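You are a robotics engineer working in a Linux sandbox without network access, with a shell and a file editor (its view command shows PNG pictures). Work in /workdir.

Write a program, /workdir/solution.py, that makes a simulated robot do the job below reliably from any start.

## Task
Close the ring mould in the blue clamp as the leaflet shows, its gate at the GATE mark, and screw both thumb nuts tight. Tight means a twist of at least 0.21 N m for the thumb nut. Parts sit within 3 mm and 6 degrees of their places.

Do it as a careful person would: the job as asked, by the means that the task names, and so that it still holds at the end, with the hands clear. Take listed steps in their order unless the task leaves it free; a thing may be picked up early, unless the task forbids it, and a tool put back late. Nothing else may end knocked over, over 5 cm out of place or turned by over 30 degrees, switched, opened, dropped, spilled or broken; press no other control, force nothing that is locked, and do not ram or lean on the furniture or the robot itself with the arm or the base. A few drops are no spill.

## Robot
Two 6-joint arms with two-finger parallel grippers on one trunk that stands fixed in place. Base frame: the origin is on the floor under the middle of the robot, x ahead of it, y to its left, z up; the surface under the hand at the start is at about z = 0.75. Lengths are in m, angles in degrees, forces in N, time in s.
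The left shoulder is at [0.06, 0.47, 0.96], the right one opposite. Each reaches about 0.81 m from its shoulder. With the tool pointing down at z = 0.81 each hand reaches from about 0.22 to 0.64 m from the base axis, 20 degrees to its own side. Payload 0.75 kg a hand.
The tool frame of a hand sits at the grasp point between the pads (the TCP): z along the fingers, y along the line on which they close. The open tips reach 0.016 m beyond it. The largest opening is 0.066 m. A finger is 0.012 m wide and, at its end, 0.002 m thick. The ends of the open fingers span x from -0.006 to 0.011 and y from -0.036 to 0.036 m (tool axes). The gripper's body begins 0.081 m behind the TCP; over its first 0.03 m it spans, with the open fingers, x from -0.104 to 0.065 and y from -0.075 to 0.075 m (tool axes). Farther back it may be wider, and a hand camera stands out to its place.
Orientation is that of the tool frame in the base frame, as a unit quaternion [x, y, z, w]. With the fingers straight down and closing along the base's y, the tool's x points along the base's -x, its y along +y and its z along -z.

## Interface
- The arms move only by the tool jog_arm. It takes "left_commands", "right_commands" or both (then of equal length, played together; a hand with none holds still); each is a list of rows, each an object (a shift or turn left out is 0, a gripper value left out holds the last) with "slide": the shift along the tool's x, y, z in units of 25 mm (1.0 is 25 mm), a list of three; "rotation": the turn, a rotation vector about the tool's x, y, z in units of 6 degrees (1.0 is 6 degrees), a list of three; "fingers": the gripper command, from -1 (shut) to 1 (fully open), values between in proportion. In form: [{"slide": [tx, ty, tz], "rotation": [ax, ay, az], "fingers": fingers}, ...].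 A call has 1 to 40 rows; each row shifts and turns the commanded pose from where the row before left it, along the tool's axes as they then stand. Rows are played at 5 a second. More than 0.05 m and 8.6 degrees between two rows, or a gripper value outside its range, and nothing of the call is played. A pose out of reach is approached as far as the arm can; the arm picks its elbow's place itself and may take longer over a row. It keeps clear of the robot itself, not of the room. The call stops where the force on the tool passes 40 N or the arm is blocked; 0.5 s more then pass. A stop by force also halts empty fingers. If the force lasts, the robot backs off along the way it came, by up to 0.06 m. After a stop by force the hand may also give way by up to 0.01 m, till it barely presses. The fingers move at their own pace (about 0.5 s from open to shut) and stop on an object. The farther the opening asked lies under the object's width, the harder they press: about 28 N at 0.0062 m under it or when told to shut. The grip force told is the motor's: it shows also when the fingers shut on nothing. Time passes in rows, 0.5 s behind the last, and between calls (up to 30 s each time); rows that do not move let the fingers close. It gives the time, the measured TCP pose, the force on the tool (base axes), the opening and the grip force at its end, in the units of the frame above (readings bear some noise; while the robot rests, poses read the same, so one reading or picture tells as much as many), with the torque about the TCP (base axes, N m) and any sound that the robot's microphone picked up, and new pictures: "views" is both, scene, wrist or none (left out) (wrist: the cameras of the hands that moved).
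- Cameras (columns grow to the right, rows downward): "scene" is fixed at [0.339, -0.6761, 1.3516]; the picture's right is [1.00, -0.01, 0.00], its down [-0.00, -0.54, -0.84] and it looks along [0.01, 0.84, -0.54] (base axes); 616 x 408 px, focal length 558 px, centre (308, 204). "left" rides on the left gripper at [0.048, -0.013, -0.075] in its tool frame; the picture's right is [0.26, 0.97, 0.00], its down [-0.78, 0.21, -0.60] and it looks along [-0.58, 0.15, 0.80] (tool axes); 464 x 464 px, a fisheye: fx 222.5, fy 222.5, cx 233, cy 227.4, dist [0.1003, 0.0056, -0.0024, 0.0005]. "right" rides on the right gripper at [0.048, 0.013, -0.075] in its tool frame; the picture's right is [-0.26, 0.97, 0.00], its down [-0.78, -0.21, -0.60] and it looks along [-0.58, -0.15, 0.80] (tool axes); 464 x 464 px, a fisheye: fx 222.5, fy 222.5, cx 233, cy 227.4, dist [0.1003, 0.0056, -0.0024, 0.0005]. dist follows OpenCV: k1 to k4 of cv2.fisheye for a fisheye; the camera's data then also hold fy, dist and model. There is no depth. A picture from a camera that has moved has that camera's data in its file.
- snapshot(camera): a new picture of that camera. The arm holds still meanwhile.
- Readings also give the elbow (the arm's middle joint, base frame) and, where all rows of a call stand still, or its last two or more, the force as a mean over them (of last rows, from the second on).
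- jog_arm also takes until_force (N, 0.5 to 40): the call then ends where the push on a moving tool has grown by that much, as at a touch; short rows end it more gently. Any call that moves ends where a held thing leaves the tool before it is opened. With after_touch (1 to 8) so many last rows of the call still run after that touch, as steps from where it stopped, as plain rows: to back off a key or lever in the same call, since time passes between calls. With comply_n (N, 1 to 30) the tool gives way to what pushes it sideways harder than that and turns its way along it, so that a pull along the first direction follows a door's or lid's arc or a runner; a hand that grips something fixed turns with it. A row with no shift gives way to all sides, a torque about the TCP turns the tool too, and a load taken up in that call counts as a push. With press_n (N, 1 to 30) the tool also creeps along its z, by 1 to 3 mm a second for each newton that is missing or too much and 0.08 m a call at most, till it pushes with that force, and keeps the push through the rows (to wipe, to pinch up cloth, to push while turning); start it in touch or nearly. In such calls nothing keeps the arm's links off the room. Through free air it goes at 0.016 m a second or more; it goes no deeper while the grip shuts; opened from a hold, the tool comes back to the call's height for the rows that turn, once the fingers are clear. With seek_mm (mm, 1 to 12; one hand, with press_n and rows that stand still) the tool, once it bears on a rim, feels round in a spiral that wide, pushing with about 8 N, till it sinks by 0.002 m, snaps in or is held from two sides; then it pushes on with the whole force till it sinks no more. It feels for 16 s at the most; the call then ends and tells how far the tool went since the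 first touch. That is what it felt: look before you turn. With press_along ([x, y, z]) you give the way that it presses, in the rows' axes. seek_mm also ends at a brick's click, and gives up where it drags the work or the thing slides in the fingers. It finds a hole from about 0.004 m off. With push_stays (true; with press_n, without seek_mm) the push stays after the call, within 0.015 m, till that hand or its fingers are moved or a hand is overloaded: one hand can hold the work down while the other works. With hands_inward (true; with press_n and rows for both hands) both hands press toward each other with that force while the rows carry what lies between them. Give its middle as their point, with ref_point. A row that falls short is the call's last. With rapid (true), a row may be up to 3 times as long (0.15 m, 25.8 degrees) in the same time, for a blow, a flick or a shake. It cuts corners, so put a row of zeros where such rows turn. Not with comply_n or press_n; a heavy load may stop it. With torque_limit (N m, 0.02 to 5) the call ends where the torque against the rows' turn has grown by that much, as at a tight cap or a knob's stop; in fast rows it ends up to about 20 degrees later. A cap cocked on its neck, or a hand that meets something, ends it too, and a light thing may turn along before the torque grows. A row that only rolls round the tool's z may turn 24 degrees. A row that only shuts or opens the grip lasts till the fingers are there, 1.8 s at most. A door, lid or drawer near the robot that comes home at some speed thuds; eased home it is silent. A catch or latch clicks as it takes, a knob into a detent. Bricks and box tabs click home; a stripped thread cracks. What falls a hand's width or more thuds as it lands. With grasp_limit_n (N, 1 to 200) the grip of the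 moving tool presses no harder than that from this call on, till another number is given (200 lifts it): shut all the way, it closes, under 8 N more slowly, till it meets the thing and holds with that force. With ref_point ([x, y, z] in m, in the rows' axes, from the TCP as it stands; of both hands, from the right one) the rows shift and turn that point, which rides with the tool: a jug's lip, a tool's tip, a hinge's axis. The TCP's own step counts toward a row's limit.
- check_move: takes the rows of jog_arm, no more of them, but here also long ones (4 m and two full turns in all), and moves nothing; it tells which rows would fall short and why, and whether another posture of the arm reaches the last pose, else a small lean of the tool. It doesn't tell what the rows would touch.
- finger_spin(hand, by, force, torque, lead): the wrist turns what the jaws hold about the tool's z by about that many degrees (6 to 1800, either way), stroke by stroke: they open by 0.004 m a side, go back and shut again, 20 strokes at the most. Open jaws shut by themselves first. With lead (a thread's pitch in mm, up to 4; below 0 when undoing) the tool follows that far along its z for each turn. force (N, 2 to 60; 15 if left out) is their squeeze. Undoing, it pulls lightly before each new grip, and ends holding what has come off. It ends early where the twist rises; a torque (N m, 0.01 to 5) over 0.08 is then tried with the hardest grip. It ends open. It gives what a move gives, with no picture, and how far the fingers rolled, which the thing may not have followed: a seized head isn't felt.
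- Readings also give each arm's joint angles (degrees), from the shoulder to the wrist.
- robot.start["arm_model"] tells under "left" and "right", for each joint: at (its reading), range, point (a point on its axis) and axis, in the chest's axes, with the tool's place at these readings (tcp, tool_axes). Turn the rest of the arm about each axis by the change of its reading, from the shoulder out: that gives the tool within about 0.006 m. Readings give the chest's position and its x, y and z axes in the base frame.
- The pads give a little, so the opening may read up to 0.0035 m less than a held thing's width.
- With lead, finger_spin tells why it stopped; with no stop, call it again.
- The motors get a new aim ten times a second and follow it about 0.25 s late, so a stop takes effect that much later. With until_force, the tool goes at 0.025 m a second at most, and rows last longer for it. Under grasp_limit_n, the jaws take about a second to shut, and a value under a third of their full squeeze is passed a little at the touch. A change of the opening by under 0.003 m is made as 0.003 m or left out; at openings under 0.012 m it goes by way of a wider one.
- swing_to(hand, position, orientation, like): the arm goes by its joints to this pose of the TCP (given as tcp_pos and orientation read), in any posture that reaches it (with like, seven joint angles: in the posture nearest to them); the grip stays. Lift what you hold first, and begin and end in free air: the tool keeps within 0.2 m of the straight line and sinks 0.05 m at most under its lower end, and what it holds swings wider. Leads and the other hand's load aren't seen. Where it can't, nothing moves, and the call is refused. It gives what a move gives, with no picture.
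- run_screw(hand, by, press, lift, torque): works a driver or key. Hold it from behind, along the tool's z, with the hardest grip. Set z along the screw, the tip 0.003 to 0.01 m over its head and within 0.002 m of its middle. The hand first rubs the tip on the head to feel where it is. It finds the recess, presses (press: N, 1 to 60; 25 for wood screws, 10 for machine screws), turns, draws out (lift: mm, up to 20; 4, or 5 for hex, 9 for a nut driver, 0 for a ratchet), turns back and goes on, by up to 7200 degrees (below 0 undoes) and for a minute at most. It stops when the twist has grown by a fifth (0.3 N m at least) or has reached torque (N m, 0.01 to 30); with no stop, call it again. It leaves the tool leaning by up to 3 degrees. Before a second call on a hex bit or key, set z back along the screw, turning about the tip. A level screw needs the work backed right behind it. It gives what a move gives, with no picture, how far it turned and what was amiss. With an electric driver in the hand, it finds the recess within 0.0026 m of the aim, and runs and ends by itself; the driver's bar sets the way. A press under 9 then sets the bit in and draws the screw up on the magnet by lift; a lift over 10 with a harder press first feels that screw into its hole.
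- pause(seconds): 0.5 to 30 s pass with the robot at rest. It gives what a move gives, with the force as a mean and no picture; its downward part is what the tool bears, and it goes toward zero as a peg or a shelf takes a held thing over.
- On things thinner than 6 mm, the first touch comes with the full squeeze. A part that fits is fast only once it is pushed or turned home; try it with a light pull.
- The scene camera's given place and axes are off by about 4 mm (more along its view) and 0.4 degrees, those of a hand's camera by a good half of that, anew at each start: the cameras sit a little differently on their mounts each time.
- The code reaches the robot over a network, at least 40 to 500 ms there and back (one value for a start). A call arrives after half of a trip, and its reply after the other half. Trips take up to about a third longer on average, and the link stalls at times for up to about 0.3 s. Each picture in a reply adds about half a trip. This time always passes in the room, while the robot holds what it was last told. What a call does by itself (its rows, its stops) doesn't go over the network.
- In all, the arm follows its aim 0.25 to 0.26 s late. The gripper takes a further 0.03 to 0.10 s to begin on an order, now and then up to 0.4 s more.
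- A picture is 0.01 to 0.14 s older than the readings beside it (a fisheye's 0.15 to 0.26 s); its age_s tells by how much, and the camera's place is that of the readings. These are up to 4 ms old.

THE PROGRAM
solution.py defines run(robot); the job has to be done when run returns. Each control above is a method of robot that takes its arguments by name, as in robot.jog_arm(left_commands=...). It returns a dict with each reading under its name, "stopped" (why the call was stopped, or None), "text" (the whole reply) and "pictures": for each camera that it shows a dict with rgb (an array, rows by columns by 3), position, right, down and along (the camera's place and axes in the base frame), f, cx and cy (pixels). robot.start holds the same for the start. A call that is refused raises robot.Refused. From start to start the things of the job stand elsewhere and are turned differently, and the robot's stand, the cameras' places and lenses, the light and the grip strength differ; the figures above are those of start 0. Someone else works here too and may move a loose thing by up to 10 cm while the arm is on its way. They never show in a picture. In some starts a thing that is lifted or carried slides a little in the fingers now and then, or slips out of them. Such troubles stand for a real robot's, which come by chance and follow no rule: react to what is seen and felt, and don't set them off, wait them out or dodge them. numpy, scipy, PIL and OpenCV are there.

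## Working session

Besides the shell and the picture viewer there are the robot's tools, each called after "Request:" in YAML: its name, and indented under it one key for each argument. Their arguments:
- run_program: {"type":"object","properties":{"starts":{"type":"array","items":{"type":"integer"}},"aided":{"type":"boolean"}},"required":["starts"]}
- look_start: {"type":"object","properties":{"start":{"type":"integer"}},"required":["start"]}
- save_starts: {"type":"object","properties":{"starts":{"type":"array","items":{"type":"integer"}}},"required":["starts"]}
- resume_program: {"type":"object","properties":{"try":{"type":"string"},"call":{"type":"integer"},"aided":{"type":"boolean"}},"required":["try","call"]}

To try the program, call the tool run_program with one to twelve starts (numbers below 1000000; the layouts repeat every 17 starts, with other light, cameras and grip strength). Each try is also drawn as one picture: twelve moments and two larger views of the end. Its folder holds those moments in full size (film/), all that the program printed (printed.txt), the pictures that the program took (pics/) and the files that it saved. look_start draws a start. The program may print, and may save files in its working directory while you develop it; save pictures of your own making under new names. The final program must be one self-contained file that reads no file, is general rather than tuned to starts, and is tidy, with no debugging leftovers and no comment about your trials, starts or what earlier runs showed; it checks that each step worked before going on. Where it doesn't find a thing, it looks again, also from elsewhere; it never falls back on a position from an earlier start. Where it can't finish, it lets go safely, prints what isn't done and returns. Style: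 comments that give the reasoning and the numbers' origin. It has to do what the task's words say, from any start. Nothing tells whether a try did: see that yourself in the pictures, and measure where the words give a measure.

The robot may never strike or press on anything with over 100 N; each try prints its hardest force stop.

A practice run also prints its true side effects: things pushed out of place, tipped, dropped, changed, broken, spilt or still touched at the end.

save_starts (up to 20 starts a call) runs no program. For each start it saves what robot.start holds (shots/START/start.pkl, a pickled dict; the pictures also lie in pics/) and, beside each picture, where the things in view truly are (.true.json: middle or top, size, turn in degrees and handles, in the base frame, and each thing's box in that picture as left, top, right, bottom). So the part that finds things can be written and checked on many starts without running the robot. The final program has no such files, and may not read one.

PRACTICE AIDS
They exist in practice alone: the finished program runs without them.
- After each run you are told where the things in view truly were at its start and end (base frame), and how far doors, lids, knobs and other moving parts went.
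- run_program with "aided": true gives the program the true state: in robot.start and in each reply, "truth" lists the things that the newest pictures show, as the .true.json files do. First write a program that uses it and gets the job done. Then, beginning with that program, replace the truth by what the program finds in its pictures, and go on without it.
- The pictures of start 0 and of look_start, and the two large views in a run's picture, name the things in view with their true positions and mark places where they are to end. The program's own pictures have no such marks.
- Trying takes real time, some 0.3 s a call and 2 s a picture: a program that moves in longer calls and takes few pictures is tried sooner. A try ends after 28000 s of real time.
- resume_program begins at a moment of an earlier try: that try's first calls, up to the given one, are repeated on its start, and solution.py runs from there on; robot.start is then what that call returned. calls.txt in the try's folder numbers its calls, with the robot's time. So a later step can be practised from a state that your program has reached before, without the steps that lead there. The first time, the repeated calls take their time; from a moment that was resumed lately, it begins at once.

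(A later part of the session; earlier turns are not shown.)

```bash
cd /workdir; ls; ls dev dev/src; wc -l dev/src/*; cat dev/build.sh; cat dev/src/10_geometry.py dev/src/20_parts.py dev/src/30_vision.py
```

```text
dev
layouts.py
pics
runs
shots
solution.py
start0
dev:
70_steps.draft
a1.py
an1.py
an10.py
an11.py
an2.py
an3.py
an4.py
an5.py
an6.py
an7.py
an8.py
an9.py
b1.py
b10.py
b11.py
b2.py
b3.py
b4.py
b5.py
b6.py
b7.py
b8.py
b9.py
base0.py
build.sh
c1.py
c2.py
c3.py
c4.py
c5.py
c6.py
cal.py
calfing.py
calpose.py
cases.py
core0.py
d1.py
d2.py
d3.py
d4.py
d5.py
d6.py
d7.py
ed.py
evalplan.py
evalpull.py
evalshow.py
evalspot.py
exp.py
exp_ik.py
exp_nut.py
exp_nut2.py
exp_shake.py
exp_survey.py
exp_trunk.py
fing.pkl
follow.pkl
gripset.py
hook.py
inhand.py
kin0.py
lay.py
lg.sh
mkcases.py
mont.py
old_arm.py
pinset.py
plan_view.py
poses.pkl
re.sh
rp.py
src
src_ctx7
sum.py
synth.py
tr.py
tr2.py
tr3.py
truearm.py

dev/src:
10_geometry.py
20_parts.py
30_vision.py
40_arm.py
50_plan.py
60_job.py
70_steps.py
  183 dev/src/10_geometry.py
  100 dev/src/20_parts.py
  275 dev/src/30_vision.py
  189 dev/src/40_arm.py
  170 dev/src/50_plan.py
  482 dev/src/60_job.py
  218 dev/src/70_steps.py
 1617 total
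#!/bin/bash
# build.sh [extra files]: solution.py = src/* + extras
cd /workdir; cat dev/src/*.py > solution.py; for f in "$@"; do cat dev/$f >> solution.py; done; python3 -m py_compile solution.py && rm -rf __pycache__
"""Close the ring mould in its clamp and tighten both thumb nuts.

The order is the leaflet's: pink half, two pins, core, yellow half, plate, two spacers, two nuts.
The fits leave about a millimetre and the arms' readings are off by several, so both arms are first calibrated
with their hand cameras, and each part is measured against its seat, in one picture, just before it goes in.
The left hand does the assembly; what lies beyond its easy reach, the right hand first sets nearer on the table.
Lengths are in m and angles in radians, unless a comment says otherwise.
"""
import heapq
import itertools
from types import SimpleNamespace

import cv2
import numpy as np
from numpy.linalg import inv, norm
from scipy.optimize import least_squares
from scipy.spatial import ConvexHull, cKDTree
from scipy.spatial.transform import Rotation

MM = 1e-3
DEG = np.pi / 180
TABLE = 0.75
X, Y, Z = np.eye(3)


class Trouble(Exception):
    """A step did not work; the text says what was seen or felt."""


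# ---------------------------------------------------------------- poses

def frame(position=(0, 0, 0), rotation=(0, 0, 0)):
    """A 4 x 4 pose from a position and a rotation vector or matrix."""
    pose = np.eye(4)
    rotation = np.asarray(rotation, float)
    pose[:3, :3] = rotation if rotation.ndim == 2 else cv2.Rodrigues(rotation)[0]
    pose[:3, 3] = position
    return pose


def turn(axis, angle):
    return frame(rotation=axis * angle)


def carry(pose, points):
    return np.asarray(points) @ pose[:3, :3].T + pose[:3, 3]


def rotvec(pose):
    return Rotation.from_matrix(pose[:3, :3]).as_rotvec()


def raised(pose, height):
    return frame(Z * height) @ pose


def yaw_of(pose):
    return np.arctan2(pose[1, 0], pose[0, 0])


def level(pose):
    """The same place and heading, without any tilt."""
    return frame(pose[:3, 3], Z * yaw_of(pose))


def tilt_of(pose):
    return np.arccos(min(pose[2, 2], 1.0))


def apart(a, b):
    """Horizontal distance between two poses."""
    return norm((a - b)[:2, 3])


def ring(count):
    angle = (np.arange(count) + 0.5) * 2 * np.pi / count
    return np.c_[np.cos(angle), np.sin(angle), 0 * angle]


def between(a, b, step):
    count = max(2, int(norm(b - a) / step))
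    return a + (np.arange(count)[:, None] + 0.5) / count * (b - a)


# ---------------------------------------------------------------- shapes
# Sizes are given in mm. edges() yields what an eye sees of a shape, as
# (points, direction along the edge, direction into the shape, is silhouette).

class Box:
    def __init__(self, length, width, z0, z1):
        self.low = np.array([-length / 2, -width / 2, z0]) * MM
        self.high = np.array([length / 2, width / 2, z1]) * MM
        self.top = z1 * MM

    def edges(self, eye, step):
        ends = self.low, self.high
        for a, i, j in itertools.product(range(3), (0, 1), (0, 1)):
            b, c = (a + 1) % 3, (a + 2) % 3
            faces = [(eye[k] - ends[e][k]) * (2 * e - 1) > 0 for k, e in ((b, i), (c, j))]
            if any(faces):
                line = np.array(ends)
                line[:, b], line[:, c] = ends[i][b], ends[j][c]
                inward = np.zeros(3)
                inward[b], inward[c] = 1 - 2 * i, 1 - 2 * j
                yield between(*line, step), np.eye(3)[a], inward, not all(faces)

    def hides(self, eye, points, wider, taller):
        """Which points lie behind the shape, once it has grown by so much at its sides and at its ends."""
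        ray, growth = points - eye, np.array([wider, wider, taller])
        ray[abs(ray) < 1e-9] = 1e-9
        t = np.stack([(self.low - growth - eye) / ray, (self.high + growth - eye) / ray])
        enter, leave = t.min(0).max(1), t.max(0).min(1)
        return (enter < leave) & (enter < 1) & (leave > 0)

    def outside(self, points):
        """Distance from the footprint, below 0 within it."""
        over = abs(points[..., :2]) - self.high[:2]
        return norm(np.maximum(over, 0), axis=-1) + np.minimum(over.max(-1), 0)

    def surface(self):
        axes = [np.linspace(a, b, 2 + int((b - a) / (5 * MM))) for a, b in zip(self.low, self.high)]
        return np.array(list(itertools.product(axes[0], axes[1], axes[2][[0, -1]])))


class Rod:
    def __init__(self, diameter, z0, z1, x=0, y=0, chamfer=0):
        self.radius, self.chamfer, self.top = diameter / 2 * MM, chamfer * MM, z1 * MM
        self.ends = np.array([z0 + chamfer, z1 - chamfer]) * MM  # of the straight flank
        self.centre = np.array([x, y, 0]) * MM

    def edges(self, eye, step):
        out = ring(max(12, int(2 * np.pi * self.radius / step)))
        eye = eye - self.centre
        near = out @ eye > self.radius
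        for z, side in zip(self.ends, (-1, 1)):
            face = (eye[2] - z) * side > self.chamfer
            # On the near side of a chamfer only the edge of the end face stands out; on the far side both blur into one.
            cut = self.chamfer * face
            for arc, cut, silhouette in ((out[near], cut, not face or cut > 0), (out[~near & face], cut / 2, True)):
                yield self.centre + (self.radius - cut) * arc + (z + side * cut) * Z, np.cross(Z, arc), -arc - side * Z, silhouette
        if norm(eye[:2]) > 1.05 * self.radius:
            for side in (-1, 1):
                angle = np.arctan2(eye[1], eye[0]) + side * np.arccos(self.radius / norm(eye[:2]))
                flank = np.array([np.cos(angle), np.sin(angle), 0])
                yield self.centre + self.radius * flank + between(*np.outer(self.ends, Z), step), Z, -flank, True

    def hides(self, eye, points, wider, taller):
        ray, eye = points - eye, eye - self.centre
        ray[abs(ray) < 1e-9] = 1e-9
        a, b = (ray[:, :2] ** 2).sum(1), ray[:, :2] @ eye[:2]
        root = np.sqrt(np.maximum(b * b - a * (eye[:2] @ eye[:2] - (self.radius + wider) ** 2), 0))
        t = (self.ends + [-taller, taller] - eye[2])[:, None] / ray[:, 2]
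        enter, leave = np.maximum((-b - root) / a, t.min(0)), np.minimum((root - b) / a, t.max(0))
        return (enter < leave) & (enter < 1) & (leave > 0)

    def outside(self, points):
        return norm((points - self.centre)[..., :2], axis=-1) - self.radius

    def surface(self):
        heights = np.linspace(*self.ends, 2 + int(np.ptp(self.ends) / (8 * MM)))
        return np.vstack([self.centre + self.radius * ring(12) + z * Z for z in heights])


class Rim:
    """A level circle: the mouth of a hole in an upper face, or the end of a pin."""

    def __init__(self, diameter, z, x=0, y=0, hole=True):
        self.radius, self.centre, self.hole = diameter / 2 * MM, np.array([x, y, z]) * MM, hole

    def edges(self, eye, step):
        if eye[2] > self.centre[2]:
            out = ring(max(12, int(2 * np.pi * self.radius / step)))
            yield self.centre + self.radius * out, np.cross(Z, out), out if self.hole else -out, not self.hole


class Line:
    """A straight stretch of silhouette, with a point on its solid side."""

    def __init__(self, a, b, inside):
        self.a, self.b, self.inside = a, b, inside

    def edges(self, eye, step):
        yield between(self.a, self.b, step), self.b - self.a, self.inside - self.a, True


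# ---------------------------------------------------------------- the things
# All sizes were measured on the parts, in pictures rectified with a calibrated camera.
# A part's origin is the middle of its underside; the gate end of the clamp and halves is -y.

class Part:
    def __init__(self, name, solids, lines=(), hue=None, turns=1, mark=(), pinch=0):
        self.name, self.solids, self.lines, self.hue = name, list(solids), list(lines), hue
        self.turns = turns  # how many headings look alike
        self.mark = np.array(mark, float) * MM  # spots (x, y) that stand out on its face and tell the gate end
        self.pinch = pinch * MM  # the height of the fingertips over the underside, when it is held
        self.mirrors = hue == "steel" and turns == ROUND  # the pins
        self.pose = None  # in the base frame, while it is known
        self.floor = TABLE  # the height of its underside, while it rests
        self.base = None  # the part that it rests on, and goes along with
        self.fell = False  # out of the fingers; it may then lean on something
        self.turned = 0  # how far a nut has been screwed on
        if solids:
            self.round = isinstance(solids[0], Rod)
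            self.clouds = [solid.surface() for solid in solids]
            self.height = solids[0].top
            self.footprint = np.unique(self.clouds[0] * [1, 1, 0], axis=0)
            self.radius = norm(self.clouds[0][:, :2], axis=1).max()
            self.width = 2 * (self.radius if self.round else solids[0].high[:2].min())
            self.opening = FULL_OPENING if turns == 2 else self.width + 12 * MM  # of the fingers that come to take it

    def rests_on(self, other):
        return self.base is not None and (self.base is other or self.base.rests_on(other))

    def hides(self, pose, eye, points, wider, taller):
        """Which points lie behind the part if it is at `pose`; all are given in the base frame."""
        eye, points = carry(inv(pose), eye), carry(inv(pose), points)
        return np.any([solid.hides(eye, points, wider, taller) for solid in self.solids], axis=0)


ROUND = 24
STUDS = (-55, 55)
PIN_HOLES = (-14, -25), (14, -25)
CORE_HOLE = 0, 12
REST_HEIGHT = 12 * MM  # of the two bars that the plate lies on at first


def make_parts():
    def twice(*args, **more):
        return [Part(*args, **more), Part(*args, **more)]

    pegs = [Rod(6, 14, 21, i * x, j * y) for x, y in ((27.5, 29.5), (19, 40)) for i in (-1, 1) for j in (-1, 1)]
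    return SimpleNamespace(
        clamp=Part("clamp", [Box(140, 110, 2, 14)] + [Rod(8, 14, 76, x) for x in STUDS] + pegs, hue="blue",
                   mark=list(itertools.product(range(-11, 12), (-50, -48.5, -47)))),
        pink=Part("pink half", [Box(48.4, 73.4, 0, 16)],
                  [Rim(8.5, 16, *hole) for hole in PIN_HOLES] + [Rim(24.3, 16, *CORE_HOLE)], "pink",
                  mark=PIN_HOLES, pinch=8),
        yellow=Part("yellow half", [Box(48.4, 73.4, 0, 16)], hue="yellow", mark=[(0, -24), (-1, -22), (1, -22)], pinch=6),
        plate=Part("pressure plate", [Box(140, 48, 0, 8)], [Rim(9.3, 8, x) for x in STUDS], "steel", 2,
                   mark=[(x, 0) for x in STUDS], pinch=2.5),
        board=Part("fittings board", [Box(120, 130, 0, 12)], hue="wood", turns=2),
        core=Part("brass core", [Rod(18, 0, 20, chamfer=1.3)], hue="brass", turns=ROUND, pinch=11.5),
        pins=twice("locating pin", [Rod(8, 0, 20, chamfer=1)], hue="steel", turns=ROUND, pinch=13),
        spacers=twice("spacer", [Rod(19.8, 1, 10)], [Rim(9.4, 10)], "black", ROUND, pinch=3.5),
        nuts=twice("thumb nut", [Rod(30, 6, 16, chamfer=0.3), Rod(16, 0, 6)], [Rim(8.6, 16)], "brass", ROUND, pinch=8))


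# One finger, in tool axes (mm), y counted outward from its pad; triangulated from the hand cameras.
TIP_FRONT, TIP_BACK = np.array([8.04, 0.22, 16.38]) * MM, np.array([-1.38, 0.06, 16.07]) * MM
HEEL, KNUCKLE = np.array([-24.46, 6.49, -48.22]) * MM, np.array([19.63, 24.35, -37.82]) * MM
TIP_THICKNESS = 2.43 * MM * Y
TIPS = np.array([3.3, 0, 16.2]) * MM  # midway between the ends of the two pads
FINGER = [np.array([TIP_FRONT, TIP_BACK, TIP_FRONT + TIP_THICKNESS, TIP_BACK + TIP_THICKNESS,
                    HEEL, KNUCKLE, HEEL + 19 * MM * Y, KNUCKLE - 19 * MM * Y]),
          np.array([(17.3 + 9.4 * c, y, -48.5 + 9.4 * s) for c, s, _ in ring(12) for y in (6.5, 28.3)]) * MM,
          np.array(list(itertools.product((-24, 20), (6.5, 30), (-50, -81)))) * MM]
FINGER_PLANES = [ConvexHull(hull).equations for hull in FINGER]
BODY = np.array(list(itertools.product((-104, 65), (-75, 75), (-81, -140)))) * MM  # from the task's figures
FULL_OPENING = 66 * MM
PAD_GIVE = 1.5 * MM  # how much less than a hard thing's width the opening reads


def on_finger(points, side, opening):
    return (points + opening / 2 * Y) * [1, side, 1]


def behind_fingers(eye, points, opening):
    """Which points (in the tool) a finger hides from the eye."""
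    hidden = np.zeros(len(points), bool)
    for side, planes in itertools.product((-1, 1), FINGER_PLANES):
        start, end = ((p * [1, side, 1] - opening / 2 * Y) @ planes[:, :3].T + planes[:, 3] for p in (eye, points))
        t = start / (start - end + 1e-12)
        hidden |= np.where(end < start, t, 0).max(1) < np.where(end > start, t, 1).min(1).clip(max=1)
    return hidden


def finger_edges(opening):
    """The stretches of both fingers' outline that stand out against the table."""
    stretches = ((TIP_FRONT, TIP_BACK, 0.2, 0.8), (TIP_BACK, HEEL, 0.05, 0.9),
                 (TIP_FRONT + TIP_THICKNESS, KNUCKLE, 0.05, 0.7))
    inside = np.array([4, 8, -20]) * MM
    return Part("fingers", [], [Line(*on_finger(np.array([a + s * (b - a), a + t * (b - a), inside]), side, opening))
                                for side in (-1, 1) for a, b, s, t in stretches], "black")


# ---------------------------------------------------------------- seeing

class View:
    """A picture of a hand camera; `eye` is the camera's pose, `mount` its pose in the tool."""

    def __init__(self, picture, tool, mount, opening, held=None):
        self.picture, self.tool, self.opening, self.held, self.hues = picture, tool, opening, held, {}
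        self.set_mount(mount)
        # The grey table fills most of every picture and serves as the white point.
        rgb = picture["rgb"].astype(np.float32)
        soft = cv2.GaussianBlur(rgb, (0, 0), 1)
        grey = (self.free > 0) & (np.ptp(soft, axis=2) < 0.25 * soft.max(2)) & (soft.max(2) > 50)
        self.rgb = rgb / np.median(soft[grey] if grey.any() else soft[self.free > 0], axis=0)
< truncated lines 409-419 >
...ll in itertools.product((-1, 1), FINGER):
            filled = (hull[:, None] * share + hull[None] * (1 - share)).reshape(-1, 3)
            pixels = self.project(carry(self.tool, on_finger(filled, side, self.opening)))
            cv2.fillConvexPoly(free, cv2.convexHull(np.round(pixels).astype(np.int32)), 0)
        self.free = cv2.erode(free, np.ones((5, 5), np.uint8), borderValue=0)

    def project(self, points):
        picture, p = self.picture, carry(inv(self.eye), points)
        off_axis = np.hypot(p[..., 0], p[..., 1]) + 1e-12
        angle = np.arctan2(off_axis, p[..., 2])
        scale = angle * np.polyval([*picture["dist"][::-1], 1], np.minimum(angle, 1.6) ** 2) / off_axis
        # The camera's data count from the pixels' corners, arrays from their middles.
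        return p[..., :2] * scale[..., None] * [picture["f"], picture["fy"]] + [picture["cx"] - 0.5, picture["cy"] - 0.5]

    def hue(self, name):
        """How much each pixel looks like that material, from 0 to 1."""
        if not self.hues:
            soft = cv2.GaussianBlur(self.rgb, (0, 0), 0.8)
            r, g, b = np.moveaxis(soft / (soft.sum(2, keepdims=True) + 0.1), 2, 0)
            light = soft.mean(2)
            self.hues = {"blue": ramp(b - r, 0.05, 0.15),
                         "pink": ramp(r - g, 0.05, 0.11) * ramp(b - g, -0.05, -0.01),
                         "yellow": ramp(g - b, 0.12, 0.2),
                         "brass": ramp(g - b, 0.06, 0.12),
                         "wood": ramp(g - b, 0.03, 0.07) * ramp(r - b, 0.04, 0.1),
                         "steel": ramp(np.ptp([r, g, b], axis=0), 0.14, 0.07) * ramp(light, 0.3, 0.5),
                         "black": ramp(light, 0.95, 0.55)}
        return self.hues[name]

    def bare(self, points):
        """Which of these points are seen to have the table's grey."""
        pixels = self.project(points)
        light, *tints = sample(cv2.GaussianBlur(self.tones, (0, 0), 1), pixels).T
        return (sample(self.free, pixels, cv2.INTER_NEAREST) > 0) & (light > 0.5) & (np.hypot(*tints) < 0.1 * light)


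def ramp(value, none, full):
    return np.clip((value - none) / (full - none), 0, 1)


def sample(image, pixels, mode=cv2.INTER_LINEAR):
    flat = pixels.ndim == 2
    pixels = (pixels[None] if flat else pixels).astype(np.float32)
    values = cv2.remap(image, pixels[..., 0], pixels[..., 1], mode)
    return values[0] if flat else values


def outline(view, part, pose, others):
    """Points on the part's visible edges: in space, in the picture, and their outward normals there."""
    eye = carry(inv(pose), view.eye[:3, 3])
    step = 2.5 * norm(eye) / view.picture["f"]
    shapes = part.solids[:1] + part.lines
    if part.mirrors:  # only a pin's end stands out, with the near side of its chamfer shining
        shapes = [Rim(7, 19, *0.7 * eye[:2] / norm(eye[:2]), hole=False)]
    edges = [edge for shape in shapes for edge in shape.edges(eye, step)]
    local, along, inward = (np.vstack([np.broadcast_to(e[k], e[0].shape) for e in edges]) for k in range(3))
    number = np.concatenate([np.full(len(e[0]), i) for i, e in enumerate(edges)])
    silhouette = np.array([e[3] for e in edges])[number]
    points = carry(pose, local)
    pixels = view.project(points)
    free = view.lens_area if part is view.held or not part.solids else view.free
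    seen = sample(free, pixels, cv2.INTER_NEAREST) > 0
    if part is view.held:
        seen &= ~behind_fingers(view.mount[:3, 3], carry(inv(view.tool), points), view.opening)
    share = seen[silhouette].mean()
    if part.solids:
        seen &= ~part.hides(pose, view.eye[:3, 3], points, -0.2 * MM, -0.2 * MM)
    for other in others:
        if other is not part:
            its_pose = pose @ inv(part.pose) @ other.pose if other.rests_on(part) else other.pose
            # An edge just beside a nearer one is lost in it; but a thing doesn't hide what rests on it.
            if apart(its_pose, pose) < 0.2:
                seen &= ~other.hides(its_pose, view.eye[:3, 3], points, 1.2 * MM, -1 * MM)
    normals = (view.project(carry(pose, local + along * 1e-4)) - pixels) @ [[0, 1], [-1, 0]]
    normals /= norm(normals, axis=1, keepdims=True) + 1e-12
    normals[((view.project(carry(pose, local + inward * 1e-4)) - pixels) * normals).sum(1) > 0] *= -1
    o = SimpleNamespace(points=points[seen], pixels=pixels[seen], normals=normals[seen], free=free,
                        silhouette=silhouette[seen], share=share, sharp=np.ones(seen.sum(), bool))
    # Two parallel edges less than 3 px apart blur into one, which lies at neither.
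    i, j = cKDTree(o.pixels).query_pairs(4, output_type="ndarray").T
    merged = ((number[seen][i] != number[seen][j]) & (o.silhouette[i] | o.silhouette[j])
              & (abs((o.normals[i] * o.normals[j]).sum(1)) > 0.7)
              & (abs(((o.pixels[i] - o.pixels[j]) * o.normals[i]).sum(1)) < 3)
              & (norm(o.points[i] - o.points[j], axis=1) > 2 * step))
    o.sharp[i[merged]] = o.sharp[j[merged]] = False
    return o


def find_edges(view, o, reach, hue):
    """All edges within `reach` px along each outline point's normal: their offsets, and a merit of 0 to 1."""
    offsets = np.arange(-reach - 1.5, reach + 1.51, 0.5)
    pixels = o.pixels[:, None] + o.normals[:, None] * offsets[:, None]
    along = (o.normals @ [[0, 1], [-1, 0]])[:, None]
    profile = sum(sample(view.tones, pixels + k * along, cv2.INTER_CUBIC) for k in (-1, 0, 1)) / 3
    contrast = norm(profile[:, 4:] - profile[:, :-4], axis=2)
    before, here, after = contrast[:, :-2], contrast[:, 1:-1], contrast[:, 2:]
    peak = (here >= before) & (here > after) & (sample(o.free, pixels[:, 3:-3], cv2.INTER_NEAREST) > 0)
    shift = np.clip(0.25 * (before - after) / np.minimum(before - 2 * here + after, -1e-6), -0.25, 0.25)
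    merit = peak * ramp(here, 0.04, 0.2)  # grain alone makes contrasts of up to 0.04
    if hue not in ("steel", "brass"):  # bare metal mirrors what is around it; other colours end at the silhouette
        inside, outside = (sample(view.hue(hue), pixels[:, 3:-3] + k * o.normals[:, None]) for k in (-2, 2.5))
        merit *= np.where(o.silhouette[:, None], 0.08 + 0.92 * ramp(inside - outside, 0, 0.6), 1)
    return offsets[3:-3] + shift, merit


def moved(pose, pivot, change):
    """`pose` after a shift and turn given in the axes of `pivot`, about its origin."""
    return pivot @ frame(change[:3], change[3:]) @ inv(pivot) @ pose


def slopes(view, o, pivot):
    """How far each outline point moves along its normal (px) for each of the six changes."""
    shift = np.stack([((view.project(o.points + axis * 1e-5) - o.pixels) * o.normals).sum(1) / 1e-5
                      for axis in pivot[:3, :3].T], 1)
    return np.c_[shift, np.cross(carry(inv(pivot), o.points), shift)]


def fit(sights, pose, pivot, doubt, others, reaches):
    """Fit a part's edges to pictures; `sights` are (view, part) pairs that share the pose.

    `doubt` holds the prior's standard deviations (3 in mm, 3 in degrees) in the axes of `pivot`.
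    Edges are sought within each of `reaches` (px) in turn. The result has the pose, its
    information matrix, the `spread` left in its place, the `share` of the silhouette that is in the picture,
    the part of that which has an edge within a pixel (`match`), and a `score` over all edges to rank fits by.
    """
    change = np.zeros(6)
    prior = np.diag(1 / (np.array(doubt) * np.repeat([MM, DEG], 3)) ** 2)
    for reach in reaches:
        outlines = [(view, part, outline(view, part, moved(pose, pivot, change), others)) for view, part in sights]
        if min(len(o.points) for _, _, o in outlines) < 6:
            return SimpleNamespace(pose=pose, spread=np.inf, share=0, match=0, score=0)
        slope, offset, merit, silhouette, sharp = map(np.concatenate, zip(*[
            (slopes(view, o, pivot), *find_edges(view, o, reach, part.hue), o.silhouette, o.sharp)
            for view, part, o in outlines]))
        step = np.zeros(6)
        for scale in reach * np.array([1, 0.7, 0.5, 0.5, 0.35, 0.35]):  # stray edges lose their say by degrees
            miss = offset - (slope @ step)[:, None]
            trust = merit / (1 + (miss / scale) ** 2) ** 2 * (silhouette | (reach < 4))[:, None]
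            # An edge is good to half a pixel, two that have merged to a pixel and a half.
            trust /= np.maximum(trust.sum(1, keepdims=True), 1) * np.where(sharp, 0.5, 1.5)[:, None] ** 2
            information = slope.T @ (slope * trust.sum(1)[:, None])
            step = np.linalg.solve(information + prior, slope.T @ (trust * offset).sum(1) - prior @ change)
        change = change + step
    close = ((merit > 0.05) & (abs(miss) < np.where(sharp, 1, 2)[:, None])).any(1)
    return SimpleNamespace(pose=moved(pose, pivot, change), information=information,
                           spread=np.sqrt(np.trace(inv(information + prior)[:2, :2])),
                           share=outlines[0][2].share, match=(close & silhouette).sum() / max(silhouette.sum(), 1),
                           score=(np.sqrt(merit) / (1 + (miss / 0.7) ** 2)).max(1).mean())


def best_fit(view, part, guesses, doubt, others, pivot=None):
    """The best of a wide and a narrow fit from each guess: the wide one may slip onto a stronger edge nearby."""
    return max((fit([(view, part)], pose, pose if pivot is None else pivot, doubt, others, reaches)
                for pose in guesses for reaches in ((3, 2, 2) if part.round else (7, 5, 4, 3, 2, 2), (2, 2))),
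               key=lambda found: found.score)


def grid(half, cell):
    steps = np.arange(-int(half / cell), int(half / cell) + 1) * cell
    return np.dstack([*np.meshgrid(steps, steps), np.zeros((len(steps),) * 2)])


def correlate(image, kernel):
    return cv2.filter2D(image.astype(np.float32), -1, kernel.astype(np.float32), borderType=cv2.BORDER_CONSTANT)


def face_likeness(view, part, pixels, cell, yaws):
    """For each heading, how well the outline and colour of the part's upper face fit at each place of a plane."""
    seen = sample(view.free, pixels, cv2.INTER_NEAREST)
    colour, tones = sample(view.hue(part.hue), pixels) * seen, sample(view.tones, pixels)
    slope = cv2.Sobel(tones, cv2.CV_32F, 1, 0) / 8 + 1j * cv2.Sobel(tones, cv2.CV_32F, 0, 1) / 8
    # Edge directions as doubled angles, of length 1 where the contrast is well over the grain's.
    field = (slope ** 2).sum(2) / ((abs(slope) ** 2).sum(2) + 0.03 ** 2) * cv2.erode(seen, np.ones((3, 3), np.uint8))
    for yaw in yaws:
        distance = part.solids[0].outside(carry(turn(Z, -yaw), grid(part.radius + 3 * cell, cell)))
        rows, columns = np.gradient(distance, cell)
        border = np.exp(-0.5 * (distance / (0.8 * cell)) ** 2)
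        border, face = border / border.sum(), (distance < 0) / (distance < 0).sum()
        normal = (columns + 1j * rows) ** 2 * border
        edges = correlate(field.real, normal.real) + correlate(field.imag, normal.imag)
        yield (edges / np.maximum(correlate(seen, border), 0.6)
               * correlate(colour, face) / np.maximum(correlate(seen, face), 0.5))


def pin_likeness(view, part, pixels, cell, yaws):
    """The same for a standing pin. Its flank mirrors the ground and is lost in it, so only its end is sought:
    a grey disc, with something darker or coloured on every side."""
    def mean(image, radius):
        inside = norm(grid(radius, cell), axis=2) < radius
        return correlate(image, inside / inside.sum())

    def whiteness(tones):
        return tones[..., 0] - norm(tones[..., 1:], axis=2)

    tones, seen = sample(view.tones, pixels), sample(view.free, pixels, cv2.INTER_NEAREST)
    disc, patch = mean(tones, 2.8 * MM), whiteness(mean(tones, 1.5 * MM))
    white = np.maximum(np.minimum(whiteness(disc), patch), 0.1)
    around = np.array([np.roll(patch, cells, (0, 1)) for cells in np.round(ring(8)[:, :2] * 5.2 * MM / cell).astype(int)])
    worst, usual = 1 - around.max(0) / white, 1 - around.mean(0) / white
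    plain = (white > 0.75) & (white > 0.86 * disc[..., 0]) & (mean(seen, 6 * MM) > 0.95)
    # The faintest pins stand out by 0.16 on the whole, and by 0.07 on their worst side.
    yield plain * ramp(worst, 0.01, 0.07) * (0.7 * ramp(usual, 0, 0.2) + 0.3 * usual)


def search(view, part, floor, centre, radius, yaw=None, count=3):
    """The likeliest places of an upright part whose underside is at height `floor`: (likeness, pose), best first.

    The picture is mapped onto the plane of the part's upper face, where that has its true size and form.
    """
    cell = 1 * MM if part.round else 2 * MM
    plane = grid(radius + part.radius + 5 * cell, cell)
    pixels = view.project(plane + [centre[0], centre[1], floor + part.height])
    yaws = [yaw or 0] if part.round else np.arange(0, 180, 3) * DEG if yaw is None else yaw + np.arange(-8, 9, 2) * DEG
    scores = list((pin_likeness if part.mirrors else face_likeness)(view, part, pixels, cell, yaws))
    best, heading = np.max(scores, 0) * (norm(plane, axis=2) <= radius), np.argmax(scores, 0)
    found = []
    for _ in range(count):
        at = np.unravel_index(best.argmax(), best.shape)
        found.append((best[at], frame(plane[at] + [centre[0], centre[1], floor], Z * yaws[heading[at]])))
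        best[norm(plane - plane[at], axis=2) < max(part.radius / 3, 5 * MM)] = 0
    return found


def locate(view, part, pose, radius, doubt, others):
    """The fit of a resting part at `pose`, or failing that within `radius` of it; None if it isn't seen."""
    found = best_fit(view, part, [pose], doubt, others)
    if part.mirrors or radius and found.match < 0.85:
        likeness, guess = search(view, part, pose[2, 3], pose[:2, 3], radius, yaw_of(pose), 1)[0]
        other = best_fit(view, part, [guess], doubt, others)
        if part.mirrors:
            return other if likeness > 0.3 else None
        # A box that is mostly hidden would fit anywhere along the one edge that shows.
        if other.score > found.score and (part.round or other.spread < 0.3 * MM):
            found = other
    return found if found.match > 0.6 and found.match * found.score > 0.24 and found.share > 0.25 else None


def read_mark(view, part, pose):
    """The pose with the part's mark at the right end, and whether the mark is plain to see."""
    def light(spots, pose):
        pixels = view.project(carry(pose, np.c_[spots, np.full(len(spots), part.height)]))
        seen = sample(view.free, pixels, cv2.INTER_NEAREST) > 0
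        return np.log(sample(view.tones, pixels)[seen, 0] + 0.05) if seen.mean() > 0.6 else np.array([np.nan])

    if not len(part.mark):
        return pose, True
    face = np.median(light(part.solids[0].surface()[:, :2] * 0.9, pose))
    other = pose @ turn(Z, np.pi)
    here, there = (abs(light(part.mark, way).mean() - face) for way in (pose, other))
    return pose if here >= there else other, (abs(here - there) if part.turns == 1 else here) > 0.15
```

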